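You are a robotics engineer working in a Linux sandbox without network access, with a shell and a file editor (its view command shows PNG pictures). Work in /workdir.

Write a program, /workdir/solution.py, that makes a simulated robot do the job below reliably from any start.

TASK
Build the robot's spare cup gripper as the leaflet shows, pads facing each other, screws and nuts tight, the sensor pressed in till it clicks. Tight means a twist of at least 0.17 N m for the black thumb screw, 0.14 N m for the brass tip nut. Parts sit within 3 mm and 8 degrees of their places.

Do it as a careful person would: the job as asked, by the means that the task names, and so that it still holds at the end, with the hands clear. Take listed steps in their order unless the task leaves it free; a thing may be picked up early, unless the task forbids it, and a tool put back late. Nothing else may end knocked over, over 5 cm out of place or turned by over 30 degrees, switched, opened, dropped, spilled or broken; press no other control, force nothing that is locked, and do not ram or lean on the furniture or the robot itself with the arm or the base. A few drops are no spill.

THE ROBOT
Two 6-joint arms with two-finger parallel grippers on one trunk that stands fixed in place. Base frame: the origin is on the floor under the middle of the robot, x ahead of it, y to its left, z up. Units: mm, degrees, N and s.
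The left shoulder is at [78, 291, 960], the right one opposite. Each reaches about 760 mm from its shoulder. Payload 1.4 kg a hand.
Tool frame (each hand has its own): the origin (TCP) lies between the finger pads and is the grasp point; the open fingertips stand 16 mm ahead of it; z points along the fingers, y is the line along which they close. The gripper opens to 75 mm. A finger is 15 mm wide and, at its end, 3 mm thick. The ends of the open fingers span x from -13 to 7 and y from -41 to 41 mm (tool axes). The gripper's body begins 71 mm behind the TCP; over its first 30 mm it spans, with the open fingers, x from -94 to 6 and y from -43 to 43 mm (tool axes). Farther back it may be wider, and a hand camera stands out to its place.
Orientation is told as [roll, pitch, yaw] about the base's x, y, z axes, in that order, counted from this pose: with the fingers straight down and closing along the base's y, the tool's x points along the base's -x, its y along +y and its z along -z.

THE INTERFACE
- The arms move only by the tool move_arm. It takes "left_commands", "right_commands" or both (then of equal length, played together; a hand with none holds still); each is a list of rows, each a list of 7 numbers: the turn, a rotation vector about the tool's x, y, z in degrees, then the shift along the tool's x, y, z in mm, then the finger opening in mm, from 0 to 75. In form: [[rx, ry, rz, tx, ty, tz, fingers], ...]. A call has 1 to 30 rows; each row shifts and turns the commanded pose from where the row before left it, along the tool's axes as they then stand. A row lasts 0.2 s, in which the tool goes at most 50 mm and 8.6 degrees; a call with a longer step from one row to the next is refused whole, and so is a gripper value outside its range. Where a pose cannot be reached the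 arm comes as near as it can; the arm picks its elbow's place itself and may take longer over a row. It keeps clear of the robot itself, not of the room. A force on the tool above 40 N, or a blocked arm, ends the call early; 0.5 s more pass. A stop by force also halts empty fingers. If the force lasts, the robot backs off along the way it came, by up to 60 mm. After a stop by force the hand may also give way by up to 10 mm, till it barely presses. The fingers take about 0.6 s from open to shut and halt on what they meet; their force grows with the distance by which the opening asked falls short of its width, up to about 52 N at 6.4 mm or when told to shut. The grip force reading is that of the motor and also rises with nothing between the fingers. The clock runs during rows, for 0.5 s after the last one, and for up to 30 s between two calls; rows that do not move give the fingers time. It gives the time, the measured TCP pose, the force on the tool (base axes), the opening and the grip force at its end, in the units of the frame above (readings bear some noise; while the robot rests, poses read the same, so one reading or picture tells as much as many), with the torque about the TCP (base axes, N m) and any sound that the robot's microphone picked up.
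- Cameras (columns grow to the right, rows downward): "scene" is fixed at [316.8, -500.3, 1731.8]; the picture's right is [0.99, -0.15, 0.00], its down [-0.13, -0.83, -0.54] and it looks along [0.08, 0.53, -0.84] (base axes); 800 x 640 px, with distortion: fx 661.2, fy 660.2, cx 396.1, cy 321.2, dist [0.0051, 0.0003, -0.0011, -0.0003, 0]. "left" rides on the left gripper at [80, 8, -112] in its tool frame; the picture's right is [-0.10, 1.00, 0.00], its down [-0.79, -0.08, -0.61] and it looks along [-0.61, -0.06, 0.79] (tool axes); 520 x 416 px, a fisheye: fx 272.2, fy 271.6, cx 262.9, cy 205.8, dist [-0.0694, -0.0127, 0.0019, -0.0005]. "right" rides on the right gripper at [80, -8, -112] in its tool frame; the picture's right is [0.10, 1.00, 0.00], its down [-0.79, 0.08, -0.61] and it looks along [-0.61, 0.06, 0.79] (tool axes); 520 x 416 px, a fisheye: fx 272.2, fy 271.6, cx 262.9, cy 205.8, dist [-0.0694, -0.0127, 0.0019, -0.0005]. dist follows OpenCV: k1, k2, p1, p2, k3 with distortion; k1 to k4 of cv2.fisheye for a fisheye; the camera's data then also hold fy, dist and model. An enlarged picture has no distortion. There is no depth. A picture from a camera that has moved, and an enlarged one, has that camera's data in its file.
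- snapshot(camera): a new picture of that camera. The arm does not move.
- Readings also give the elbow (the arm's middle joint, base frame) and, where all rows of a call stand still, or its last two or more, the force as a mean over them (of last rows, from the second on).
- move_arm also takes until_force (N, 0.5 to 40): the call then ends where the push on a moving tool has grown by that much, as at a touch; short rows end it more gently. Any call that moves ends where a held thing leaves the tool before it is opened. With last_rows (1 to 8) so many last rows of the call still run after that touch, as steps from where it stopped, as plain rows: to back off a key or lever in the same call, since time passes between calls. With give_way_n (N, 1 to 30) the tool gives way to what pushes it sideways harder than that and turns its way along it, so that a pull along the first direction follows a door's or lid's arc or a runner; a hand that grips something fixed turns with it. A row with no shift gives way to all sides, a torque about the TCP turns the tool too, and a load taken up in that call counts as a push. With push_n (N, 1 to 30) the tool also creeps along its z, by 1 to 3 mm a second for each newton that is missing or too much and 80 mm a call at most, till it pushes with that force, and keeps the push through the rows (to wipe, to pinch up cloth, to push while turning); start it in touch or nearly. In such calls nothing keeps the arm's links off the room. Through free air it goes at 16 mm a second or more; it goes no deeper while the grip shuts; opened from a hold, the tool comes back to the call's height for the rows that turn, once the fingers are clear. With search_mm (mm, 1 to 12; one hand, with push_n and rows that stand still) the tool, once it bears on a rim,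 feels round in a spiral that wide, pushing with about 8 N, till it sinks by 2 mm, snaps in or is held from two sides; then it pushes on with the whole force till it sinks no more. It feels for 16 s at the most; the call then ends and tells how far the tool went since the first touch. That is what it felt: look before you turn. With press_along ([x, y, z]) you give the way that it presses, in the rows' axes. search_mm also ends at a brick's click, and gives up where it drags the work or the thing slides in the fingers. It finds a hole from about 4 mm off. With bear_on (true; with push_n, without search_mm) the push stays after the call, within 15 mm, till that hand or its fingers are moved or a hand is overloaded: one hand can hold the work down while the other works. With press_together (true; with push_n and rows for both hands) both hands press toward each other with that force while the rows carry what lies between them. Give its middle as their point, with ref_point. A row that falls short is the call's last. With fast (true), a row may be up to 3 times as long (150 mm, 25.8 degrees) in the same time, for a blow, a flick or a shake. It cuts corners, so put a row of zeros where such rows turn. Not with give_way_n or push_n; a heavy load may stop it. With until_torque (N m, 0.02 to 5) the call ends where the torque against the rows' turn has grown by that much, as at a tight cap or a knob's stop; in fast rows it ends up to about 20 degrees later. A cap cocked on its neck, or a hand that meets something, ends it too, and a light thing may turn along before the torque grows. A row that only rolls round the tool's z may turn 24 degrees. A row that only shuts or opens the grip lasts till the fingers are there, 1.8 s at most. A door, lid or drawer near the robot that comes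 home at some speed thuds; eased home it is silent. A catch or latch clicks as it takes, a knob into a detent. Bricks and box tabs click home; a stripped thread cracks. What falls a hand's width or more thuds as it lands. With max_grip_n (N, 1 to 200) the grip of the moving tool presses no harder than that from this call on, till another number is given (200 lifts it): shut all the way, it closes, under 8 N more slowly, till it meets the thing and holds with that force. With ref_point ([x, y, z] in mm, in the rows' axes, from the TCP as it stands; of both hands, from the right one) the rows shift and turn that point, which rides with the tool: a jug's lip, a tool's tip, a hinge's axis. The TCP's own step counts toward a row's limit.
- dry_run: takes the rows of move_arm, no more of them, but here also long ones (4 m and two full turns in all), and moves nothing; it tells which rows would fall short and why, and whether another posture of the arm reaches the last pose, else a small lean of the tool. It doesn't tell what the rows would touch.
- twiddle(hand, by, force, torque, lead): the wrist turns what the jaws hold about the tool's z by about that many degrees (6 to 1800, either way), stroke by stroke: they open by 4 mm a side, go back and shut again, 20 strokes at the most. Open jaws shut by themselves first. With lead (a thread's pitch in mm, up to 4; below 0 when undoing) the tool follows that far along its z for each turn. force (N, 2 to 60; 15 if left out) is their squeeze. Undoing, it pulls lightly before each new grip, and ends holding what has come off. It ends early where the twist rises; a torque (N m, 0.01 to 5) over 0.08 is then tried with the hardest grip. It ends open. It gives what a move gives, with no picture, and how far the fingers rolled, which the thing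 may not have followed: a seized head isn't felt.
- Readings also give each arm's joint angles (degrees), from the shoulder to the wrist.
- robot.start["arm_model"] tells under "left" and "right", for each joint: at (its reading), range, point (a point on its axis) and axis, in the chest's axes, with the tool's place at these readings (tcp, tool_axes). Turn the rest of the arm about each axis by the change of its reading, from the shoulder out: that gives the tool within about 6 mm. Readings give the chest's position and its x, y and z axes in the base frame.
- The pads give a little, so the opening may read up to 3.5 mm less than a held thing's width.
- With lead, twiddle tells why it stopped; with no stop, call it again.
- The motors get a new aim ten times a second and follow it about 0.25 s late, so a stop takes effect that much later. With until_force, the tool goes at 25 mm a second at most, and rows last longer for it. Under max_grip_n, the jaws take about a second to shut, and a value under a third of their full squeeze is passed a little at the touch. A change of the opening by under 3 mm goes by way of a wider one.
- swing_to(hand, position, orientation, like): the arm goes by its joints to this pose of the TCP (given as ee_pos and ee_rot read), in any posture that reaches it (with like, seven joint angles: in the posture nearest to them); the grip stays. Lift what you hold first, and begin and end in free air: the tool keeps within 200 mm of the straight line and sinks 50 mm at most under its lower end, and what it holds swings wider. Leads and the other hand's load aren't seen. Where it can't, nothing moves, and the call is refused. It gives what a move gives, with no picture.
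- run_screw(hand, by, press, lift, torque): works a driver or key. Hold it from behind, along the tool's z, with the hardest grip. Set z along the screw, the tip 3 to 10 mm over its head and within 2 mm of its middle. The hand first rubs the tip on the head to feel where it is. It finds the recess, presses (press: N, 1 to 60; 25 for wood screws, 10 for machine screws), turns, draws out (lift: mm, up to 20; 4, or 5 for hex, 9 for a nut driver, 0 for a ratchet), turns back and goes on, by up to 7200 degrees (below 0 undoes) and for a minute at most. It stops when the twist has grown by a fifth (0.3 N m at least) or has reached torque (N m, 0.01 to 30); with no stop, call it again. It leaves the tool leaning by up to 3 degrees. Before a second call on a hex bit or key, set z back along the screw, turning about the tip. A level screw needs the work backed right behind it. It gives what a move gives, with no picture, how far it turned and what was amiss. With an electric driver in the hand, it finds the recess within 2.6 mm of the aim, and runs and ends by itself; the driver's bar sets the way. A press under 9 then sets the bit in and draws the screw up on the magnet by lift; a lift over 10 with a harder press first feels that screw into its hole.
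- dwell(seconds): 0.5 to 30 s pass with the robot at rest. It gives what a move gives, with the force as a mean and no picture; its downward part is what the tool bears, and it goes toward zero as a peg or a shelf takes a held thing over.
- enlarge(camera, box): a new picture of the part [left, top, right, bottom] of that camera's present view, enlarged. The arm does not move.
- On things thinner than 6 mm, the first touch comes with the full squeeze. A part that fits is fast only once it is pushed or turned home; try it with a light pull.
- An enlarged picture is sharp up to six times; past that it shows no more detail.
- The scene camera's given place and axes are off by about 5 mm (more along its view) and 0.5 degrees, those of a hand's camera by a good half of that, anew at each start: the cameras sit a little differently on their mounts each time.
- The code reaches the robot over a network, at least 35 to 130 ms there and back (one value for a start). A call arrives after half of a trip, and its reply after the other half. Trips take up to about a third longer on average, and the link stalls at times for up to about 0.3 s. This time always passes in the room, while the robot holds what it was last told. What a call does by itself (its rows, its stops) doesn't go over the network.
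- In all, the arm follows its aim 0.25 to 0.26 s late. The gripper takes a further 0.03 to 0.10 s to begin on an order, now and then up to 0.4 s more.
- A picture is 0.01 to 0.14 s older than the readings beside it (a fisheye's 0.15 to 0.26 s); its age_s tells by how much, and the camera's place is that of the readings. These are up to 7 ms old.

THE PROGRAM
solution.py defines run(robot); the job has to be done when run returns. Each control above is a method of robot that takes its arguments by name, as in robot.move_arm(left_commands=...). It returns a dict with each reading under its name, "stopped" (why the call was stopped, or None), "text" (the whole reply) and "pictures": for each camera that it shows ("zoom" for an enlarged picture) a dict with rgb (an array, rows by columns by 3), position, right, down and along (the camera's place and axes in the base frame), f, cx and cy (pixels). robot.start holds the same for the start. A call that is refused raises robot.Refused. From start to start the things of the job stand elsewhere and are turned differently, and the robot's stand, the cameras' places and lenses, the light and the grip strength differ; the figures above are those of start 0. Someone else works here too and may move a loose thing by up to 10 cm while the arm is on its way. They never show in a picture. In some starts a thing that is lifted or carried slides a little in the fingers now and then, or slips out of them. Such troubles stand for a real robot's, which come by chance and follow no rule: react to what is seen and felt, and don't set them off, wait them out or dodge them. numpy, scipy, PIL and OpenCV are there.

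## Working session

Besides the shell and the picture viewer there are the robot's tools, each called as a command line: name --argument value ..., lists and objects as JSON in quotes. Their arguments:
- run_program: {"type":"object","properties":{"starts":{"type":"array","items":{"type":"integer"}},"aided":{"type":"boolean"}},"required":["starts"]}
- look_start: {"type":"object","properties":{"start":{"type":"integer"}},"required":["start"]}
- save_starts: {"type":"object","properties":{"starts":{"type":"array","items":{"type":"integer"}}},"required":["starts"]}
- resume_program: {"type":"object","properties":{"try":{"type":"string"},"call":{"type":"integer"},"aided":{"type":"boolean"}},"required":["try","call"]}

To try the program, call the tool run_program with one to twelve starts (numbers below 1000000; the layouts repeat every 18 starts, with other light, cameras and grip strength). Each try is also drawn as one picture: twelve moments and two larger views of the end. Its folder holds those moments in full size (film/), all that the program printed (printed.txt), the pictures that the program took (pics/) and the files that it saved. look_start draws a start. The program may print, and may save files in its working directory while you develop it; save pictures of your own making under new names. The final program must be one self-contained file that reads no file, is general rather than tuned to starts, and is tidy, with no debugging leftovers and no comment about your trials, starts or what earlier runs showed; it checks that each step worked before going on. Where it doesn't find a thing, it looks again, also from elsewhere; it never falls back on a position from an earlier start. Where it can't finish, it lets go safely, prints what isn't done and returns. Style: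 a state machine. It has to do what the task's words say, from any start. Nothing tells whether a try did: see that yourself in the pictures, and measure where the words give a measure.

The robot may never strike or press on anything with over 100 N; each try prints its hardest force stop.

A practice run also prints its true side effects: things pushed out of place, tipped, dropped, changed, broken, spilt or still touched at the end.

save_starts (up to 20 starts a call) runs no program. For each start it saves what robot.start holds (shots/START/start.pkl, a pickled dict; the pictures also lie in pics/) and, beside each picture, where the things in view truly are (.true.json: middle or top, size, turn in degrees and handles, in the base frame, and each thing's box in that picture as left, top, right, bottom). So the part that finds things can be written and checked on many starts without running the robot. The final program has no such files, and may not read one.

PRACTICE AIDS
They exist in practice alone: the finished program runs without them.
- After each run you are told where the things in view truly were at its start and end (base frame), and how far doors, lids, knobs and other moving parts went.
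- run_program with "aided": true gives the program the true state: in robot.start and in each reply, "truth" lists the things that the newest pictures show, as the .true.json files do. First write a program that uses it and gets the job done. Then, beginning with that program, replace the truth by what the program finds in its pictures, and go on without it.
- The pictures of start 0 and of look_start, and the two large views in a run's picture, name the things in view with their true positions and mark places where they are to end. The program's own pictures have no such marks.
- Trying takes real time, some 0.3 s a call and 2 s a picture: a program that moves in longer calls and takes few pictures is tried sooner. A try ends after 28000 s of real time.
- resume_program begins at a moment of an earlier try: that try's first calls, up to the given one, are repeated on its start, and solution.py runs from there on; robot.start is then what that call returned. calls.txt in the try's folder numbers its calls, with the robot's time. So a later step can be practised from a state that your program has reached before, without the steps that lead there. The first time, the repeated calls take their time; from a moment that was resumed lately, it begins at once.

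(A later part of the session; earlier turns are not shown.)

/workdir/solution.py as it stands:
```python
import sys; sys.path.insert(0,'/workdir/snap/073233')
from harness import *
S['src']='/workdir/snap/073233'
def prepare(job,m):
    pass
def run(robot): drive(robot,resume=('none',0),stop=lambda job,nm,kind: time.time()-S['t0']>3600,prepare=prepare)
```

```bash
cd /workdir; wc -l src/*.py; cat dev/build.py; cat dev/rs.sh; cat dev/ed.py
```

```text
   119 src/m1_geom.py
   136 src/m2_kin.py
   192 src/m3_shapes.py
   326 src/m4_parts.py
   242 src/m5_vision.py
   282 src/m6_arm.py
   341 src/m7_cell.py
   161 src/m8_finder.py
   234 src/m9_plan.py
   416 src/ma_skills.py
   234 src/mb_job.py
  2683 total
"""Concatenate src/m*.py into one tidy solution.py."""
import glob,re,sys,ast
out=[]
for f in sorted(glob.glob('/workdir/src/m*.py')):
    L=[l for l in open(f).read().split('\n') if not re.match(r'from m\w+ import \*|\s*def log\(|\s*log\(|DEBUG|\s*if DEBUG',l)]
    out.append('\n'.join(L).strip('\n'))
text='\n\n\n'.join(out)+'\n'
text=re.sub(r'(# -{20,}\n)\n+(?=(def|class|@))',r'\1\n',text)
ast.parse(text)
dest=sys.argv[1] if sys.argv[1:] else '/workdir/solution.py'
open(dest,'w').write(text); print(dest,len(text.split('\n')),'lines; longest',max(map(len,text.split('\n'))))
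#!/bin/bash
# rs.sh RUNFOLDER CALL 'stop expression' ['python lines for prepare(job,m)']
d=/workdir/snap/$(date +%H%M%S); mkdir -p $d; cp /workdir/src/m*.py /workdir/dev/harness.py $d/
cat > /workdir/solution.py <<F
import sys; sys.path.insert(0,'$d')
from harness import *
S['src']='$d'
def prepare(job,m):
    ${4:-pass}
def run(robot): drive(robot,resume=('$1',${2:-0}),stop=lambda job,nm,kind: ${3:-False},prepare=prepare)
F
import glob
def path(k): return glob.glob('/workdir/src/%s*.py'%k)[0]
def edit(k,*pairs):
    p=path(k); s=open(p).read()
    for a,b in zip(pairs[::2],pairs[1::2]):
        assert s.count(a)==1,(p,a,s.count(a))
        s=s.replace(a,b)
    open(p,'w').write(s)
def redef(k,name,text):
    """Replace the def called name (first match) by text."""
    import re
    p=path(k); L=open(p).read().split('\n')
    i=[n for n,l in enumerate(L) if re.match(r'\s*(def|class) %s\\b'.replace('\\\\','\\')%name,l)][0]; ind=len(L[i])-len(L[i].lstrip()); j=i+1
    while j<len(L) and (not L[j].strip() or len(L[j])-len(L[j].lstrip())>ind): j+=1
    while not L[j-1].strip(): j-=1
    if not text: j+=1
    L[i:j]=text.strip('\n').split('\n') if text else []
    open(p,'w').write('\n'.join(L))
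```

```bash
cd /workdir; cat src/mb_job.py
```

```text
from ma_skills import *


# ----------------------------------------------------------------------------
# The job as a state machine: each state returns the next one
# ----------------------------------------------------------------------------

class Job:
    PATIENCE = 10

    def __init__(self, robot):
        self.cell = Cell(robot)
        self.steps = leaflet_steps()
        self.seats = [seat for step in self.steps for seat in step]
        self.untrued = list(self.steps[-1])
        self.handling = self.winding = None
        self.setbacks = self.relays = 0

    def run(self, state=None):
        state = state or self.locate
        while state:
            try:
                state = self.enter(state)
            except (Setback, self.cell.robot.Refused) as trouble:
                print("Setback:", trouble)
                log("SETBACK", trouble)
                self.setbacks += 1
                state = self.recover if self.setbacks < self.PATIENCE + 3 else None
        self.report()

    def enter(self, state):
        return state()

    def report(self):
        missing = ["%s not %s" % (seat.kind.name, "fastened" if seat.part else "in place")
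                   for seat in self.seats if not (seat.part and seat.fastened)]
        print("Not done: " + ", ".join(missing) if missing else "The gripper is built.")

    def open_steps(self):
        return [free for step in self.steps if (free := [seat for seat in step if not seat.part])]

    def progress(self):
        self.setbacks = self.relays = 0
        for arm in self.cell.arms:
            arm.failures = []

    # Finding things

    def locate(self):
        """Find the housing and the leaflet, moving the arms out of the scene camera's way as needed."""
        cell = self.cell
        for heading in (-45, -100, -15):
            for arm in cell.arms:
                arm.parked[0] = heading
                cell.park(arm)
            if cell.find_housing():
                break
        else:
            raise Setback("the housing is not to be seen")
        for arm in cell.arms:
            arm.parked = cell.parking(arm)
            cell.park(arm)
        cell.find_leaflet()
        return self.take_stock

    def take_stock(self):
        """Look for the parts that are unaccounted for, with the scene camera."""
        cell = self.cell
        for arm in cell.arms:
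            cell.park(arm)
        if "board" not in cell.fixtures:
            survey(cell, cell.scene_view, cell.area(-560, 560), [BOARD, COVER])
        kinds = cell.wanted()
        for x in (-380, 0, 380):
            survey(cell, cell.scene_view, cell.area(x - 200, x + 200), kinds)
        cell.prune()
        return self.look_closer if cell.wanted() else self.choose

    def look_closer(self):
        """Look for them with the hands' cameras."""
        cell = self.cell
        for x, y in grid((0, -200, 200, -400, 400), (-90, 90)):
            spot = apply(cell.housing, (x, y, -HOUSING_HEIGHT))
            if cell.wanted() and (arm := cell.look_down_on(spot)):
                survey(cell, arm.view, spot + grid((-130, 130), (-130, 130), (0,)), cell.wanted())
                cell.prune()
        return self.choose

    def choose(self):
        cell, open_steps = self.cell, self.open_steps()
        log('stock', [(p.kind.name, p.frame[:2, 3].round(), int(tilt_of(p.frame)), round(p.score, 2)) for p in cell.loose()])
        if self.setbacks >= self.PATIENCE or self.relays >= self.PATIENCE:
            return self.finish
        if any(seat.part and not seat.fastened for seat in self.seats):
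            return self.tighten
        if not open_steps:
            return self.true_up if self.untrued else self.finish
        if not self.handling:
            foresee(cell, open_steps)
        seats = open_steps[0]
        if not cell.loose(seats[0].kind):
            raise Setback("no %s is in sight" % seats[0].kind.name)
        move = plan_ahead(cell, open_steps[1:]) or plan(cell, seats)
        if move is None:
            cell.parts = [part for part in cell.parts if part not in cell.loose(seats[0].kind)]
            raise Setback("no arm can bring the %s to its seat" % seats[0].kind.name)
        log('PLAN', move.part.kind.name, move.arm.side, 'cost %.1f' % move.cost, 'lean', [round(np.sign(-(f @ move.hold.tool)[2, 0]) * (180 - tilt_of(f @ move.hold.tool))) for f in (move.start, move.end)], 'seat' if move.seat else 'rough' if move.hold.rough else 'relay')
        cell.calibrate(move.arm)
        self.handling = Handling(cell, move)
        return self.pick

    # Fitting one part

    def pick(self):
        self.handling.pick()
        return self.offer if self.handling.seat else self.relay

    def relay(self):
        self.relays += 1
        self.handling.set_down(self.handling.move.end)
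        return self.take_stock if self.cell.lacking(self.handling.kind) > 0 else self.choose

    def offer(self):
        self.handling.offer()
        return self.push_home

    def push_home(self):
        self.handling.push_home()
        return self.let_go

    def let_go(self):
        self.handling.release()
        return self.inspect

    def inspect(self):
        """See that the part has stayed in its seat, and all the way down."""
        cell, handling = self.cell, self.handling
        part, seat = handling.part, handling.seat
        found = cell.sight_seated(handling.arm, seat, part)
        if found.score < 0.4 or found.count < 25:
            found = max(found, cell.sight_seated(cell.look_at(handling.arm, seat), seat, part), key=Fit.evidence)
        height = (apply(found.frame, handling.sole()) - apply(seat.frame(cell.housing), handling.sole()))[:, 2].max()
        log('SEATED', part.kind.name, round(found.score, 2), step_of(inv(seat.home(cell.housing)) @ found.frame), found.count)
        if found.score < 0.3:
            cell.parts.remove(part)
            raise Setback("the %s has not stayed in its seat" % part.kind.name)
        part.frame = found.frame
        home = cell.clicked if part.kind is SENSOR else height < seat.rest * (part.kind in THREADED) + 1.8 + 0.4 * handling.retakes
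        if not home:
            return self.retake
        part.seat, seat.part, seat.fastened = seat, part, part.kind not in THREADED
        if part.kind is not RACK:
            part.frame = shifted(seat.frame(cell.housing), UP * height * (part.kind in THREADED))
        self.progress()
        return self.choose

    def retake(self):
        if not self.handling.retake() or self.handling.retakes > 2:
            raise Setback("the %s does not go home" % self.handling.kind.name)
        return self.push_home

    def wind_on(self, seat):
        """Bring a hand over a screw or nut."""
        strokes = plan_strokes(self.cell, seat)
        if strokes is None:
            raise Setback("no arm can turn the %s" % seat.kind.name)
        log('STROKES', strokes[0].side, 180 - tilt_of(strokes[2]), strokes[3])
        self.cell.calibrate(strokes[0])
        self.winding = Winding(self.cell, seat, *strokes)
        self.winding.hover()
        return self.winding

    def tighten(self):
        seat = next(seat for seat in self.seats if seat.part and not seat.fastened)
        winding = self.wind_on(seat)
        winding.descend()
        tight = winding.wind()
        winding.withdraw()
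        winding.sight()
        self.winding = None
        if not tight or winding.height() > 2.2:
            raise Setback("the %s is not tight" % seat.kind.name)
        seat.fastened = True
        self.progress()
        return self.choose

    def true_up(self):
        """Leave a rack, with all that it carries, where the leaflet shows it."""
        seat = self.untrued[0]
        winding = self.wind_on(seat)
        for leeway in (1.2, 1.3, 1.5, 1.8, 2.0):
            log('NOTE rack astray %.1f' % rack_astray(self.cell, winding.arm, seat, 60))
            if abs(rack_astray(self.cell, winding.arm, seat, 60)) < leeway:
                break
            winding.centre()
            winding.withdraw()
            winding.sight()
        self.winding = None
        self.untrued.remove(seat)
        return self.choose

    # Setbacks, and the end

    def recover(self):
        """Free the hand, whatever went wrong, and see what lies where now."""
        cell, handling, winding, self.winding = self.cell, self.handling, self.winding, None
        if cell.housing is None:
            return self.locate
        if cell.working:
            cell.working.failures.append(cell.working.tool())
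        if winding:
            winding.withdraw()
        if handling and handling.arm.held:
            if handling.holding():
                return self.put_back
            handling.give_up_part()
        cell.prune()
        return self.take_stock if cell.wanted() else self.choose

    def put_back(self):
        handling = self.handling
        if not handling.draw_out():
            handling.arm.relax()
            return self.let_go
        handling.set_down(handling.move.start)
        return self.take_stock if self.cell.wanted() else self.choose

    def finish(self):
        for arm in self.cell.arms:
            self.cell.park(arm)


def run(robot):
    Job(robot).run()
```

```bash
cd /workdir; cat src/ma_skills.py
```

```text
from m9_plan import *
def log(*a): pass


# ----------------------------------------------------------------------------
# Carrying out one move
# ----------------------------------------------------------------------------

class Handling:
    def __init__(self, cell, move):
        self.cell, self.move = cell, move
        self.arm, self.part, self.kind, self.hold, self.seat = move.arm, move.part, move.part.kind, move.hold, move.seat
        self.group = [(self.kind.shape, np.eye(4))]
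        self.misses = self.retakes = 0

    # Picking up

    def grip_pose(self, rise=0.0):
        """The tool's pose for the planned hold, on the part as it was last seen."""
        seen = self.kind.nearest(self.part.frame, self.move.start)
        axes = flat(yaw=yaw_of(seen @ inv(self.move.start))) @ self.move.start @ self.hold.tool
        return pose((seen @ self.hold.tool)[:3, 3] + UP * rise, axes[:3, :3])

    def headroom(self, tool):
        """How far the tool has to rise till its fingertips are over the part."""
        return self.part.corners()[:, 2].max() - apply(tool, jaws_shape(self.hold.width).corners())[:, 2].min()

    def recognise(self):
        """Look anew at whatever lies where the part is thought to be. Returns what is amiss, or None."""
        cell, part = self.cell, self.part
        view = self.arm.view(part.corners(), 60 if self.kind is DOWEL else 30)
        if self.kind is not DOWEL or tilt_of(part.frame) > 45:
            cell.parts.remove(part)
            around = part.centre() + grid((-45, 45), (-45, 45), (0,))
            kinds = [kind for kind in KINDS if kind is self.kind or kind is not DOWEL and (cell.loose(kind) or cell.lacking(kind))]
            seen = Scan(cell, view, part.centre()).parts(kinds, np.vstack([around, part.corners()]))
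            for other in sorted(seen, key=lambda other: norm(other.centre() - part.centre()))[:1]:
                if norm(other.centre() - part.centre()) > 15:
                    break
                if other.kind is not self.kind or gap(self.kind.nearest(other.frame, part.frame), part.frame)[1] > 10:
                    return "the %s lies otherwise than was thought" % other.kind.name
                cell.parts.remove(other)
                part.frame = other.frame
            cell.parts.append(part)
        if not self.refit(view, 12 if self.kind is DOWEL else 8):
            cell.parts.remove(part)
            return "the %s is not where it was seen" % self.kind.name
        return None

    def refit(self, view, reach):
        """Measure the part's place more finely. Returns False if it is plain that the part is not there."""
        part, group = self.part, list(self.group)
        blockers = self.cell.blockers(part)
        if self.cell.level_at(part.centre(), DOWEL) > TABLE:
            group.append((BOARD.shape, inv(part.frame) @ self.cell.fixtures["board"][1]))
            blockers = [blocker for blocker in blockers if blocker[0] is not BOARD.shape]
        slack = slack_about(part.frame, pose(part.centre()), (reach, reach, 1.0 if reach > 5 else 0.2, 0.5, 0.5, 3))
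        found = search([view], group, [part.frame], reach, slack, blockers)
        if found.score > 0.33:
            part.frame = found.frame
            if len(group) > 1:
                self.cell.fixtures["board"] = BOARD.shape, found.frame @ group[1][1]
        return found.score > 0.33 or found.count < 15

    def holding(self):
        width, leeway = self.hold.width, 4 * self.hold.rough
        return max(1.2, width - 5 - 2 * leeway) < self.arm.opening < width + 2 + leeway

    def close(self, astray):
        """Shut the jaws on the part, which lies so far from where the hold wants it. Returns whether they have it."""
        arm = self.arm
        arm.set_jaws(0, max_grip_n=200)
        if not self.holding():
            arm.set_jaws(self.hold.width + 2 * Planner.SIDE_ROOM)
            arm.rise(self.headroom(arm.tool()) + 16)
            return False
        arm.held, arm.grasp = self.part, step(step_of(astray) * (1, 0, 1, 0, 1, 0)) @ inv(self.hold.tool)
        return True

    def pick(self):
        arm, part = self.arm, self.part
        lift = self.headroom(self.grip_pose()) + 16
        arm.travel(self.grip_pose(lift), self.hold.width + 2 * Planner.SIDE_ROOM)
        if amiss := self.recognise():
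            raise Setback(amiss)
        arm.settle(self.grip_pose(lift - 10), 1.5)
        arm.settle(self.grip_pose(4), 1.0)
        self.refit(arm.view(part.corners(), 25 if self.kind is DOWEL else 8), 4)
        arm.settle(self.grip_pose())
        if not self.close(inv(arm.tool()) @ self.kind.nearest(part.frame, self.move.start) @ self.hold.tool):
            raise Setback("the jaws did not close on the %s" % self.kind.name)
        part.outlook = 0.0
        arm.rise(30, 4.0)
        self.check_held()

    def check_held(self):
        if not self.holding():
            raise Setback("the %s slipped out of the jaws" % self.kind.name)

    # Looking at the held part

    def held_frame(self):
        return self.arm.tool() @ self.arm.grasp

    def sight_held(self, views, reach):
        """Find the part between the jaws, in which it may have slid or swung."""
        arm, tool = self.arm, self.arm.tool()
        pivot = tool @ flat(z=10)
        blockers = self.cell.blockers(self.part)
        slack = slack_about(self.held_frame(), pivot, (reach / 3, 0.4, reach / 3, 0.7, reach / 2, 1.5))
        found = fit(views, self.group, self.held_frame(), slack, blockers, (8, 4))
        if found.score < 0.45 and found.count > 25:
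            frames = [pivot @ spin(y=pitch) @ inv(pivot) @ self.held_frame() for pitch in span(30, 6)]
            slack = slack_about(self.held_frame(), pivot, (4, 0.6, 4, 1, 6, 2))
            rival = search(views, self.group, frames, 8, slack, blockers, level=False, keep=3)
            if rival.score > found.score + 0.12 and rival.count > 0.6 * found.count:
                found = rival
        if found.score > 0.33:
            log('grasp change', step_of(inv(pivot) @ found.frame @ inv(self.held_frame()) @ pivot))
            arm.grasp = inv(tool) @ found.frame
        return found.score > 0.33

    def sight(self, reach=2.0):
        """Measure anew where the hand, the held part and its seat are."""
        self.check_held()
        views = self.cell.sight_seat(self.arm, self.seat, apply(self.held_frame(), self.kind.shape.corners()), reach)
        return self.sight_held(views, reach)

    # Putting in

    def goal(self):
        return self.kind.nearest(self.seat.frame(self.cell.housing), self.move.end)

    def foot(self):
        """The middle of the end that goes in first, in the part's own frame."""
        return UP * self.kind.height * (self.move.end[2, 2] < 0)

    def sole(self):
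        """Points round that middle."""
        corners = self.kind.shape.corners()
        return corners[np.abs(corners[:, 2] - self.foot()[2]) < 1] * (0.75, 0.75, 0) + self.foot()

    def offset(self):
        return apply(self.held_frame(), self.foot()) - apply(self.goal(), self.foot())

    def height(self):
        """How far the part still has to go down, where it is highest."""
        return (apply(self.held_frame(), self.sole()) - apply(self.goal(), self.sole()))[:, 2].max()

    def aside(self):
        """How far beside the seat to aim: farther with each miss, and mostly along the line of sight, which is least sure."""
        along = unit((self.arm.tool()[:3, :3] @ self.arm.mount[:3, 3])[:2])
        reach, angle = max(self.misses - 1, 0), np.radians(137.5 * (self.misses - 2))
        return min(0.3 * reach, 1.6) * np.cos(angle) * along + min(0.2 * reach, 0.7) * np.sin(angle) * along[::-1] * (1, -1)

    def tool_for(self, height):
        return shifted(self.goal(), (*self.aside(), height)) @ inv(self.arm.grasp)

    def check_grasp(self):
        """The hand follows a part that has swung in the jaws only as far as it has reach and room."""
        tool, swung = self.tool_for(self.seat.rest), norm(self.arm.grasp[:3, 2] - self.hold.tool[2, :3])
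        if swung > 0.1 and (swung > 0.45 or self.cell.strain(self.arm, tool[None], self.seat.top + 14)[0] == np.inf
                            or self.cell.room(self.arm.solids(tool)[:2], 1) < 0.5):
            raise Setback("the %s has swung in the jaws" % self.kind.name)

    def bring(self, height, within):
        self.check_grasp()
        self.arm.settle(self.tool_for(height), within, 4, apply(self.arm.grasp, self.sole()), 4.0)

    def sink(self, height, pace=1.2):
        """Push the part down to this height, and return the height that it is then seen at."""
        self.check_grasp()
        self.arm.steer(self.tool_for(height), pace, free=False, until_force=16)
        self.sight()
        log('DIP', self.misses, round(height, 1), step_of(inv(self.goal()) @ self.held_frame()), self.arm.force)
        return self.height() if norm(self.offset()[:2]) < 4 else np.inf

    def lift(self, height):
        self.arm.rise(max(height - self.offset()[2], 1), 3.0)

    def enter(self, entry):
        """Get past one close fit: hover over it, dip, and look whether the part went in."""
        rest = self.seat.rest
        while self.misses < 12:
            self.bring(entry + 3, 1.5)
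            for _ in range(3):
                self.sight()
                log('align', self.offset(), turn_of((self.held_frame() @ inv(self.goal()))[:3, :3]))
                close = norm(self.offset()[:2] - self.aside()) < 1.8
                self.bring(entry + 2, 0.6)
                if close:
                    break
            for depth in (4, 7):
                height = self.sink(max(entry - depth, rest - 2))
                if height < max(entry - 3, rest + 1.3):
                    return
                if height > entry - 1:
                    break
            self.misses += 1
            self.lift(entry + 3)
        raise Setback("the %s does not go in" % self.kind.name)

    def lower(self):
        """Bring a part that has entered all the way down; ease it back where it cocks. Returns whether it got there."""
        for attempt in range(3):
            if self.sink(self.seat.rest - 1 - attempt, 3.0) < self.seat.rest + (3 if self.kind is SENSOR else 1.6):
                return True
            self.arm.steer(self.tool_for(self.offset()[2] + 1), free=False)
        return False

    def offer(self):
        """Carry the part over its seat and get it started."""
        self.arm.travel(self.tool_for(self.seat.top + 14))
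        self.sight(5.0)
        self.cell.clicked = False
        self.bring(self.seat.top + 3, 1.0)
        for entry in self.seat.entries:
            self.enter(entry)

    def push_home(self):
        while not self.lower():
            self.misses += 3
            self.lift(self.seat.entries[-1] + 3)
            self.enter(self.seat.entries[-1])
        if self.kind is SENSOR:
            self.click_in()
        if self.seat.root().kind is RACK and self.kind is not NUT:
            centre_rack(self.cell, self.arm, self.seat, self.sight)

    def click_in(self):
        """Press harder step by step till the catch is heard."""
        motors = self.arm.motors
        for force in (8, 14, 20, 26):
            if self.cell.clicked:
                break
            self.arm.press(motors, force)
            self.arm.press(motors, 1.5)

    def release(self):
        arm, tool = self.arm, self.arm.tool()
        self.part.frame, arm.held = self.held_frame(), None
        arm.set_jaws(self.hold.width + Planner.SIDE_ROOM)
        arm.settle(shifted(tool, UP * 2), 1.5, 2)
        arm.steer(shifted(tool, UP * (self.headroom(tool) + 12)), 6.0)

    def retake(self):
        """Take hold again of a part that has not gone all the way down."""
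        tool = self.kind.nearest(self.part.frame, self.move.end) @ self.hold.tool
        self.arm.travel(shifted(tool, UP * (self.headroom(tool) + 12)), self.hold.width + 2 * Planner.SIDE_ROOM)
        self.cell.sight_seat(self.arm, self.seat, self.part.corners(), 4.0)
        self.arm.settle(shifted(tool, UP * (self.headroom(tool) + 3)), 1.0)
        self.arm.settle(shifted(tool, UP * 0.7))
        self.retakes += 1
        return self.close(inv(self.arm.tool()) @ tool)

    # Putting down

    def give_up_part(self):
        """The part has fallen: it has to be found anew."""
        self.cell.parts.remove(self.part)
        self.arm.held = None
        self.arm.set_jaws(self.hold.width + Planner.SIDE_ROOM)

    def draw_out(self):
        """Lift the part clear of its seat. Returns False if it is caught there."""
        if not self.seat or norm(self.offset()[:2]) > 25:
            return True
        self.arm.relax()
        self.arm.steer(shifted(self.arm.tool(), UP * max(self.seat.top + 14 - self.offset()[2], 1)), 3.0, False, until_force=20)
        return self.offset()[2] > self.seat.top + 6

    def set_down(self, end):
        """Lay the part down, to be taken up again in another way. If it has swung far, the table sets it straight."""
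        arm = self.arm
        if not self.hold.rough:
            self.sight_held([arm.view(apply(self.held_frame(), self.kind.shape.corners()))], 4.0)
        planned = end @ self.hold.tool
        for share in (1, 0.6, 0.3, 0):
            tool = blend(planned, end @ inv(arm.grasp), share)
            lowest = [apply(frame, self.kind.shape.corners())[:, 2].min() for frame in (end, tool @ arm.grasp)]
            tool = shifted(tool, UP * (lowest[0] - lowest[1]))
            if self.cell.strain(arm, tool[None], 40)[0] < np.inf and self.cell.room(arm.solids(tool)[1:2], 4) >= 4:
                break
        arm.travel(shifted(tool, UP * 25))
        self.check_held()
        arm.settle(shifted(tool, UP * 12), 0.7 if self.kind is DOWEL else 1.5)
        arm.steer(shifted(tool, UP * -3.5), 1.5, False, until_force=14)
        arm.relax()
        self.release()
        self.part.frame = shifted(end, (self.part.frame - end)[:3, 3] * (1, 1, 0))
        self.recognise()


def rack_astray(cell, arm, seat, height=30):
    """How far the post of the rack under a seat has slid along the housing, at this height."""
    rack = seat.root()
    frame = rack.part.frame if rack.part else arm.tool() @ arm.grasp
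    return (apply(frame, UP * height) - rack.home(cell.housing)[:3, 3]) @ cell.housing[:3, 0]


def centre_rack(cell, arm, seat, sight):
    """A rack slides easily; push it back to its place by the part that the hand holds."""
    if abs(rack_astray(cell, arm, seat)) < 1.3:
        return
    for _ in range(8):
        astray = rack_astray(cell, arm, seat)
        log('centre', astray)
        if abs(astray) < 0.8:
            break
        arm.shift(cell.housing[:3, 0] * -np.clip(astray, -2.5, 2.5), 1.0)
        sight()
    arm.relax()


class Winding:
    """Turns a screw or nut down, stroke by stroke. At the last the jaws slip on it: their squeeze sets the twist."""

    PITCH = 1.0
    TIGHT = 0.22
    LAST_STROKE = 28

    def __init__(self, cell, seat, arm, hold, tool, stroke):
        self.cell, self.seat, self.arm, self.hold, self.stroke = cell, seat, arm, hold, stroke
        self.first = shifted(tool, -seat.frame(cell.housing)[:3, 3])
        self.foot = seat.part.frame[:3, 3]
        self.wide = hold.width + 9
        self.angle = self.unseen = 0.0
        self.idle_torques = [0.07]

    def height(self):
        return self.foot[2] - self.seat.home(self.cell.housing)[2, 3]

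    def tool(self, rise=0.0):
        return orbit(shifted(self.first, self.foot + UP * rise), self.foot, [-self.angle])[0]

    def sight(self):
        found = self.cell.sight_seated(self.arm, self.seat, self.seat.part)
        frame = self.seat.frame(self.cell.housing)
        log('HEIGHT', round(self.height(), 1), step_of(inv(frame) @ found.frame), round(found.score, 2))
        height = (found.frame - frame)[2, 3] if found.score > 0.3 else self.height()
        self.seat.part.frame = shifted(frame, UP * max(height, 0))
        self.foot, self.unseen = self.seat.part.frame[:3, 3], 0.0

    def hover(self):
        self.arm.travel(self.tool(22), self.wide)
        self.sight()

    def descend(self):
        self.arm.settle(self.tool(9), 1.0)
        self.arm.settle(self.tool(), 1.0)

    def turn_to(self, angle, opening, drift, **options):
        """Carry the jaws round to this angle, clockwise from the start of a stroke. Returns why they stopped early, or None."""
        stopped = self.arm.circle(self.tool(), self.foot, self.angle - angle, drift, opening, **options)
        self.angle = self.stroke / 2
        self.angle -= yaw_of(self.arm.tool() @ inv(self.tool()))
        return stopped

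    def stroke_on(self, length, squeeze, **options):
        """Open, go back, take hold and turn, with a pull toward where the part belongs. Returns why that stopped early, or None."""
        arm, start = self.arm, (self.stroke - length) / 2
        self.turn_to(start, self.wide, np.zeros(3), max_grip_n=200)
        self.angle = start
        if self.unseen > 650:
            arm.play([])
            self.sight()
        arm.settle(self.tool(), 1.8, 3)
        drift = np.clip(self.seat.home(self.cell.housing)[:3, 3] - self.foot, (-1.5, -1.5, -0.7), (1.5, 1.5, -0.4))
        stopped = self.turn_to(start + length, 0, drift, max_grip_n=squeeze, **options)
        turned = self.angle - start
        log('WIND', round(turned), squeeze, round(self.height(), 1), arm.torque, arm.force, arm.opening, bool(stopped))
        if abs(arm.opening + 1 - self.hold.width) > 3:
            raise Setback("the jaws lost the %s" % self.seat.kind.name)
        self.foot = self.foot + np.r_[drift[:2] * turned / length, -min(self.PITCH * turned / 360, self.height())]
        self.unseen += turned
        return stopped

    def twist(self):
        return self.arm.torque[2] - np.median(self.idle_torques)

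    def run_down(self, torque):
        """Long strokes, till the twist rises or the thread should be used up."""
        for _ in range(int((self.height() / self.PITCH + 1) * 360 / self.stroke) + 1):
            if self.stroke_on(self.stroke, 36, until_torque=torque) or self.twist() > self.TIGHT:
                break
            self.idle_torques.append(self.arm.torque[2])

    def pull_tight(self):
        """Short strokes with a squeeze that grows till the twist is enough twice over. Returns False if it turns freely."""
        squeeze, enough = 36, 0
        for _ in range(6):
            self.unseen = np.inf
            self.stroke_on(min(self.LAST_STROKE, self.stroke), squeeze)
            enough = enough + 1 if self.twist() > self.TIGHT else 0
            if self.twist() < 0.08 or enough == 2:
                break
            squeeze += 0 if enough else 4
        return enough == 2

    def wind(self):
        for torque in np.linspace(0.12, 0.2, 6):
            self.run_down(torque)
            if self.pull_tight():
                return True
        return False

    def centre(self):
        """Bring the rack back by its nut, with too light a hold to turn that."""
        self.descend()
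        self.arm.set_jaws(0, max_grip_n=12)
        centre_rack(self.cell, self.arm, self.seat, self.sight)

    def withdraw(self):
        tool = self.arm.tool()
        self.arm.set_jaws(self.wide, max_grip_n=200)
        self.arm.steer(shifted(tool, UP * 22), 6.0)
```

```bash
cd /workdir; cat src/m7_cell.py
```

```text
from m6_arm import *
def log(*a): pass


# ----------------------------------------------------------------------------
# The work cell: what stands where. Everything is told relative to the housing as it was first found.
# ----------------------------------------------------------------------------

FREE = np.array([30.0, 30, 30, 10, 10, 10])
BENCH = rect(-570, 560, -300, 190)


class Part:
    def __init__(self, kind, frame, score):
        self.kind, self.frame, self.score = kind, frame, score
        self.seat, self.outlook = None, 0.0

    def centre(self):
        return apply(self.frame, self.kind.shape.ball()[0])

    def corners(self):
        return apply(self.frame, self.kind.shape.corners())


@functools.lru_cache(None)
def platform_shape(margin=0):
    shape = Shape("platform")
    shape.block(rect(-110, 150 + margin, -420 - margin, 420 + margin), 800 - margin, 848 + margin)
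    shape.block(circle(30 + margin, -40, count=8), 848, 1500)
    for y in (-300, 300):
        shape.block(circle(38 + margin, 60, y, 12), 848, 1000)
    return shape


class Cell:
    def __init__(self, robot):
        self.robot = robot
        self.arms = [Arm(self, side) for side in ("left", "right")]
        self.lens = robot.start["pictures"]["scene"]
        self.eye = camera_of(self.lens)
        self.housing = None
        self.fixtures = {"platform": (platform_shape(), np.eye(4))}
        self.parts = []
        self.working = None
        self.clicked = False

    def call(self, name, **arguments):
        reply = getattr(self.robot, name)(**arguments)
        for arm in self.arms:
            if arm.side + "_ee_pos" in reply:
                arm.read(reply)
        for sound in re.findall("snap|click|pop", " ".join(re.findall("heard.*", reply["text"].lower()))):
            self.clicked = sound != "pop"
        return reply

    def add(self, part):
        if part.kind is BOARD:
            self.fixtures["board"] = BOARD.shape, part.frame
            self.parts += [Part(DOWEL, part.frame @ flat(x, y, 6), 0.0) for x, y in DOWEL_HOLES]
            return
        if part.kind is COVER:
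            self.fixtures.setdefault("cradle", (CRADLE, part.frame))
        self.parts.append(part)

    def prune(self):
        """Where more of a kind have been seen than the kit holds, forget those that show least clearly now."""
        for kind in KINDS:
            for part in self.loose(kind) * (self.lacking(kind) < 0):
                found = self.fit_resting(kind, [part.frame], self.scene_view(part.corners(), 20), 6.0, part)
                if found.count > 40 and found.score < 0.4:
                    part.score = found.score
            while self.lacking(kind) < 0:
                self.parts.remove(min(self.loose(kind), key=lambda part: part.score))

    def area(self, x0, x1):
        return apply(self.housing, grid((x0, x1), (-220, 190), (-HOUSING_HEIGHT, -20)))

    def loose(self, kind=None):
        held = [arm.held for arm in self.arms]
        return [part for part in self.parts if kind in (None, part.kind) and not part.seat and part not in held]

    def lacking(self, kind):
        return kind.count - sum(part.kind is kind for part in self.parts)

    def wanted(self):
        return [kind for kind in KINDS if self.lacking(kind) > 0]

    def standing(self, *left_out):
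        """The shape and pose of everything that is not in a hand."""
        left_out += tuple(arm.held for arm in self.arms)
        return list(self.fixtures.values()) + [(part.kind.shape, part.frame) for part in self.parts if part not in left_out]

    def room(self, solids, enough, *left_out, floor=True):
        """The room round some solids, as far as it is less than enough. From itself the robot keeps wide open jaws off."""
        room, things = enough, self.standing(*left_out)
        centres = np.array([apply(frame, shape.ball()[0]) for shape, frame in things])
        radii = np.array([shape.ball()[1] for shape, _ in things])
        for shape, frame in solids:
            if floor:
                room = min(room, apply(frame, shape.corners())[:, 2].min() - TABLE)
            room = min(room, clearance(jaws_shape(75) if shape.name == "jaws" else shape, frame, platform_shape(14), np.eye(4), max(room, 1.0)))
            centre, radius = shape.ball()
            for k in np.flatnonzero(norm(centres - apply(frame, centre)) < radii + radius + room):
                room = min(room, clearance(shape, frame, *things[k], max(room, 1.0)))
        return room

    def blockers(self, *left_out):
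        held = [(arm.held.kind.shape, arm.tool() @ arm.grasp, 1.5) for arm in self.arms if arm.held and arm.held not in left_out]
        return held + [(shape, frame, 0.0) for shape, frame in self.standing(*left_out)]

    def scene_view(self, points=None, margin=8.0):
        box = [0, 0, *np.shape(self.lens["rgb"])[1::-1]]
        if points is not None:
            local = apply(inv(self.eye), points)
            local = np.vstack([local + corner for corner in grid((-margin, margin), (-margin, margin), (0,))])
            box = box_round(self.lens, local, np.array(box[2:]) / 6)
        picture = self.call("enlarge", camera="scene", box=box)["pictures"]["zoom"]
        screens = [(shape, inv(self.eye) @ frame, grow + 1) for arm in self.arms for shape, frame, grow in arm.blockers()]
        return View(picture, self.eye, screens)

    def supports(self, kind):
        """What a thing of this kind may stand on above the table: the height of its top, its frame and its half sizes."""
        sizes = {"board": (16, (125, 60))} if kind is not COVER else {"board": (16, (125, 60)), "cradle": (0, (40, 30))}
        return [(self.fixtures[name][1][2, 3] + top, self.fixtures[name][1], half)
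                for name, (top, half) in sizes.items() if name in self.fixtures]

    def floor(self, kind):
        return TABLE + (12 if kind is COVER and "cradle" not in self.fixtures else 0)

    def levels(self, kind):
        return [level for level, _, _ in self.supports(kind)] + [self.floor(kind)]

    def level_at(self, spot, kind):
        return max([self.floor(kind)] + [level for level, frame, half in self.supports(kind)
                                         if (np.abs(apply(inv(frame), (*spot[:2], 0))[:2]) < half).all()])

    def fit_resting(self, kind, frames, view, reach, *left_out):
        """Fit a part that rests on something level, near one of these poses."""
        slack = slack_about(frames[0], pose(apply(frames[0], kind.shape.ball()[0])), (5, 5, 0.5, 0.4, 0.4, 10))
        return search([view], [(kind.shape, np.eye(4))], frames, reach, slack, self.blockers(*left_out), keep=min(len(frames), 3))

    # Keeping the arms apart

    def parking(self, arm):
        """The folded posture in which an arm hides least of the table from the scene camera."""
        table = np.vstack([grid(span(450, 50), span(160, 40), (-HOUSING_HEIGHT,)), grid(span(120, 10), span(30, 15), (0, 80))])
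        table, choices = apply(self.housing, table), []
        for heading in (-10, -35, -60, -85, -110):
            joints = Arm.FOLDED + (heading, 0, 0, 0, 0, 0)
            solids = arm.solids(arm.tool_at(joints)) + [(arm.links(joints), np.eye(4))]
            share = np.any([hidden(table, self.eye[:3, 3], *solid) for solid in solids], 0).mean()
            choices.append((share + abs(heading + 40) * 1e-4, joints))
        return min(choices, key=lambda choice: choice[0])[1]

    def strain(self, arm, tools, rise):
        """How badly an arm works at each of these tool poses, and up to so far above them."""
        raised_tools = tools.copy()
        raised_tools[:, 2, 3] += rise
        (joints, spare), (_, spare_above) = arm.chain.inverse(tools), arm.chain.inverse(raised_tools)
        lean = np.degrees(np.arccos(np.clip(-tools[:, 2, 2], -1, 1)))
        sight = np.degrees(np.arcsin(tools[:, 2, :3] @ unit(arm.mount[:3, 3])))
        cost = ((np.maximum(78 - joints[:, 2], 0) / 18) ** 2 + (lean / 45) ** 2 + (np.maximum(35 - sight, 0) / 20) ** 2
                + (np.maximum(20 - np.minimum(spare, spare_above + 4), 0) / 8) ** 2 + (joints[:, 5] / 200) ** 2
                + 1.5 * arm.wariness(tools))
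        other = self.arms[self.arms[0] is arm]
        apart = norm((tools[:, :3, 3] - other.chain.forward(other.parked)[0][:3, 3])[:, :2])
        return np.where((spare > 7) & (spare_above > 3) & (apart > 190), cost, np.inf)

    def park(self, arm):
        if np.abs(arm.parked - arm.joints).max() > 5:
            arm.swing(arm.parked)
        arm.trim = np.eye(4)
        self.working = None

    def make_way(self, arm):
        if self.working not in (None, arm):
            self.park(self.working)
        self.working = arm

    # Finding the housing, and the cameras from it

    def housing_guesses(self, view):
        """Places where a picture shows a bright rim round a dark pocket."""
        xs, ys, pitch = np.arange(-100, 950, 3.0), np.arange(-850, 850, 3.0), 3.0
        plan, inside = plan_view(view, flat(z=TABLE + HOUSING_HEIGHT), xs, ys)
        tone = np.log(plan.min(2) + 15).astype(np.float32)
        stencil, guesses = grid(span(120, pitch), span(120, pitch), (0,)), []
        for yaw in range(0, 180, 4):
            x, y = np.abs(apply(flat(yaw=-yaw), stencil)[:, :2]).T.reshape(2, 81, 81)
            rim, pocket = (x < 112) & (y < 27) & ((x > 79) | (y > 20)), (x < 74) & (y < 15)
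            light, dark = (cv2.filter2D(tone, -1, (mask / mask.sum()).astype(np.float32)) for mask in (rim, pocket))
            uneven = cv2.filter2D(tone ** 2, -1, (rim / rim.sum()).astype(np.float32)) - light ** 2
            match = (light - dark - np.sqrt(np.abs(uneven))) * inside
            row, column = np.unravel_index(match.argmax(), match.shape)
            guesses.append((match.max(), flat(xs[row], ys[column], TABLE + HOUSING_HEIGHT, yaw)))
        guesses.sort(key=lambda guess: -guess[0])
        apart = []
        for _, frame in guesses:
            if all(gap(frame, other)[0] > 60 for other in apart):
                apart.append(frame)
        return apart[:3]

    def find_housing(self):
        group = [(HOUSING, np.eye(4))]
        for guess in self.housing_guesses(self.scene_view()):
            view = self.scene_view(apply(guess, HOUSING.corners()), 15)
            found = search([view], group, [guess @ flat(yaw=yaw) for yaw in (-2, 0, 2)], 12, (12, 12, 8, 1, 1, 3))
            if found.score > 0.55 and found.count > 150:
                level = flat(*found.frame[:2, 3], TABLE + HOUSING_HEIGHT, yaw_of(found.frame))
                self.eye = level @ inv(fit([view], group, found.frame, FREE, reaches=(3,)).frame) @ self.eye
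                self.housing = level @ flat(yaw=180 * (level[:2, 1] @ level[:2, 3] > 0))
                self.fixtures["housing"] = HOUSING, self.housing
                return True
        return False

    def find_leaflet(self):
        view, group = self.scene_view(), [(LEAFLET, np.eye(4))]
        frames = [self.housing @ flat(x, y, -HOUSING_HEIGHT, yaw) for x, y, yaw in grid(span(240, 80), (-200, -280), span(24, 3))]
        found = search([view], group, frames, 45, (30, 30, 3, 0.5, 0.5, 4), self.blockers(), keep=3)
        if found.score > 0.5:
            self.fixtures["leaflet"] = LEAFLET, found.frame
        return found.score > 0.5

    def sight_work(self, arm, views, reach=5.0):
        """Find the hand camera from the housing in its pictures. Returns whether that worked."""
        firm = [part for part in self.parts if part.seat and part.kind is COVER]
        group = [(HOUSING, np.eye(4))] + [(part.kind.shape, inv(self.housing) @ part.frame) for part in firm]
        blockers = [blocker for blocker in self.blockers(*firm) if blocker[0] is not HOUSING]
        camera = views[0].camera
        carried = carry_step(inv(self.housing) @ camera)
        stiffness = np.linalg.inv(carried @ arm.calibration.uncertainty(arm.joints) @ carried.T * 2)
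        frames = [self.housing @ flat(yaw=yaw) for yaw in span(reach / 8, 3)] if reach > 16 else [self.housing]
        found = search(views, group, frames, reach, stiffness, blockers, level=False, keep=1 + 2 * (reach > 16))
        if found.score < 0.5 or found.count < 40:
            return False
        seen_from = self.housing @ inv(found.frame) @ camera
        carried = carry_step(inv(camera) @ found.frame)
        arm.calibration.learn(arm.joints, seen_from, carried @ np.linalg.inv(found.information + stiffness / 50) @ carried.T)
        arm.trim = seen_from @ inv(arm.calibration.camera(arm.joints))
        for view in views:
            view.camera = seen_from
        return True

    def sight_tower(self, rack, views):
        """Find a rack anew, with all that it carries: it can slide in the housing, and rock a little."""
        tower = [part for part in self.parts if part.seat and part.seat.root() is rack]
        firm = [part for part in tower if part.kind not in (PAD, NUT)]
        before, guided = rack.part.frame, rack.home(self.housing)
        group = [(part.kind.shape, inv(before) @ part.frame) for part in firm]
        steps = grid(span(7, 0.35), (-0.3, 0.3), (0,), span(1.5, 0.375), (0,), (0,))
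        found = search_along(views, group, guided @ flat((inv(guided) @ before)[0, 3]), steps,
                             (8, 0.5, 0.3, 0.7, 0.6, 0.7), self.blockers(*firm))
        if found.score > 0.35:
            for part in tower:
                part.frame = found.frame @ inv(before) @ part.frame
        for part in firm:
            if part.kind is not RACK:
                nominal = part.kind.nearest(part.seat.frame(self.housing), part.frame)
                found = fit(views, [(part.kind.shape, np.eye(4))], part.frame, (0.3, 0.3, 0.2, 0.3, 0.3, 3),
                            self.blockers(part), (6, 3), nominal)
                part.frame = found.frame if found.score > 0.4 and gap(found.frame, nominal)[0] < 1.2 else nominal
        for part in tower:
            if part.kind is PAD:
                part.frame = part.seat.frame(self.housing)

    def sight_seat(self, arm, seat, points, reach=2.0):
        """Measure anew where a hand and a seat are. Returns the views, which show these points too."""
        along = np.clip(seat.home(np.eye(4))[0, 3], -80, 80)
        wider = np.vstack([apply(self.housing, grid((along - 36, along + 36), (-28, 28), (0,))), points])
        views = [arm.view(wider, reach + 2), self.scene_view(wider)]
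        if not self.sight_work(arm, views[:1], reach + 3):
            self.sight_work(arm, views[:1], 15)
        if not views[0].inside(views[0].project(points)).all() and seat.kind is not COVER:
            views.insert(0, arm.view(points, reach + 12))
        if seat.root().kind is RACK and seat.root().part:
            self.sight_tower(seat.root(), views)
        return views

    def sight_seated(self, arm, seat, part):
        """Look along a seat's axis for a part that is not held. Returns the best match."""
        views = self.sight_seat(arm, seat, apply(seat.frame(self.housing), part.kind.shape.corners()) + UP * 4, 4.0)
        slides = span(5, 0.5) if part.kind is RACK else (0,)
        tilts = span(4, 0.5) if part.kind is COVER else (0,)
        steps = grid(slides, (0,), np.arange(-1, min(seat.entries[-1], 16) + 2, 0.4), (0,), tilts, (0,))
        slack = np.maximum((0.6, 0.6, 0, 1, 1, 2), np.ptp(steps, axis=0))
        return search_along(views, [(part.kind.shape, np.eye(4))], seat.frame(self.housing), steps, slack, self.blockers(part))

    def look_at(self, arm, seat):
        """Bring a hand's camera to where it has a free, slanting view of a seat and leaves one to the scene camera."""
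        spot = apply(seat.home(self.housing), UP * (seat.kind.height - 2))
        tools, joints = arm.viewpoints(spot, (250, 320), (4, 16))
        eyes = (tools @ arm.mount)[:, :3, 3]
        for k in np.argsort(np.abs(unit(eyes - spot)[:, 2] - 0.7) + norm(joints - arm.joints) / 300)[:200]:
            screened = any(hidden(spot[None], eyes[k], *thing, 3)[0] for thing in self.standing(*self.loose(seat.kind)))
            if not screened and self.room(arm.solids(tools[k]), 25) >= 25:
                arm.travel(tools[k], within=0)
                break
        return arm

    def look_down_on(self, spot):
        """Bring a hand's camera over a spot; returns that arm, or None."""
        for arm in sorted(self.arms, key=lambda arm: norm(spot - arm.chain.base)):
            tools, joints = arm.viewpoints(spot, (330, 400, 480), (4, 16))
            steep = unit((tools @ arm.mount)[:, :3, 3] - spot)[:, 2] - 0.001 * np.abs(joints - Chain.SQUARE)[:, 4:].sum(1)
            for k in np.argsort(-steep)[:40]:
                if steep[k] > 0.55 and tools[k, 2, 3] > TABLE + 140 and self.room(arm.solids(tools[k], 75), 35) >= 35:
                    self.calibrate(arm)
                    arm.travel(tools[k], Arm.WIDEST, 0)
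                    return arm
        return None

    def calibrate(self, arm):
        """Look at the housing from all round, and at the arm's own fingers, unless that has been done."""
        if arm.calibrated:
            return
        target = self.housing[:3, 3]
        tools, joints = arm.viewpoints(target, (280, 360, 450, 560), (4, 16))
        eyes = (tools @ arm.mount)[:, :3, 3] - target
        usable = (tools[:, 2, 3] > TABLE + 165) & (unit(eyes)[:, 2] > 0.42)
        tools, joints, far = tools[usable], joints[usable], norm(eyes[usable])
        novelty, chosen = np.full(len(tools), 90.0), []
        while len(chosen) < 7 and novelty.max() > 0:
            best = np.argmax(novelty * (1.6 - far / 500))
            if self.room(arm.solids(tools[best]), 60) >= 60:
                chosen.append(joints[best])
                novelty = np.minimum(novelty, norm((joints - joints[best]) * (2, 1.5, 1, 1, 1, 0.6)))
            novelty[best] = 0
        finger_views = []
        while chosen:
            arm.trim = np.eye(4)
            arm.swing(chosen.pop(int(np.argmin([norm(choice - arm.joints) for choice in chosen]))), 50)
            reach = (70, 45, 30, 25)[min(len(arm.calibration.sightings), 3)]
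            self.sight_work(arm, [arm.view(apply(self.housing, HOUSING.corners()), reach * 0.7)], reach)
            if len(chosen) % 2:
                finger_views.append(arm.view(apply(arm.tool(), grid((6,), (-36, 36), (-25, 18)))))
                finger_views[-1].camera, finger_views[-1].screens = arm.mount, ()
        found = search(finger_views, [(jaws_shape(50), np.eye(4))], [np.eye(4)], 9, (3, 3, 3, 0.25, 0.25, 0.25), level=False, keep=3)
        if len(arm.calibration.sightings) < 4 or found.score < 0.4:
            raise Setback("the %s hand's camera could not be calibrated" % arm.side)
        arm.mount = inv(found.frame) @ arm.mount
        arm.calibrated = True
```

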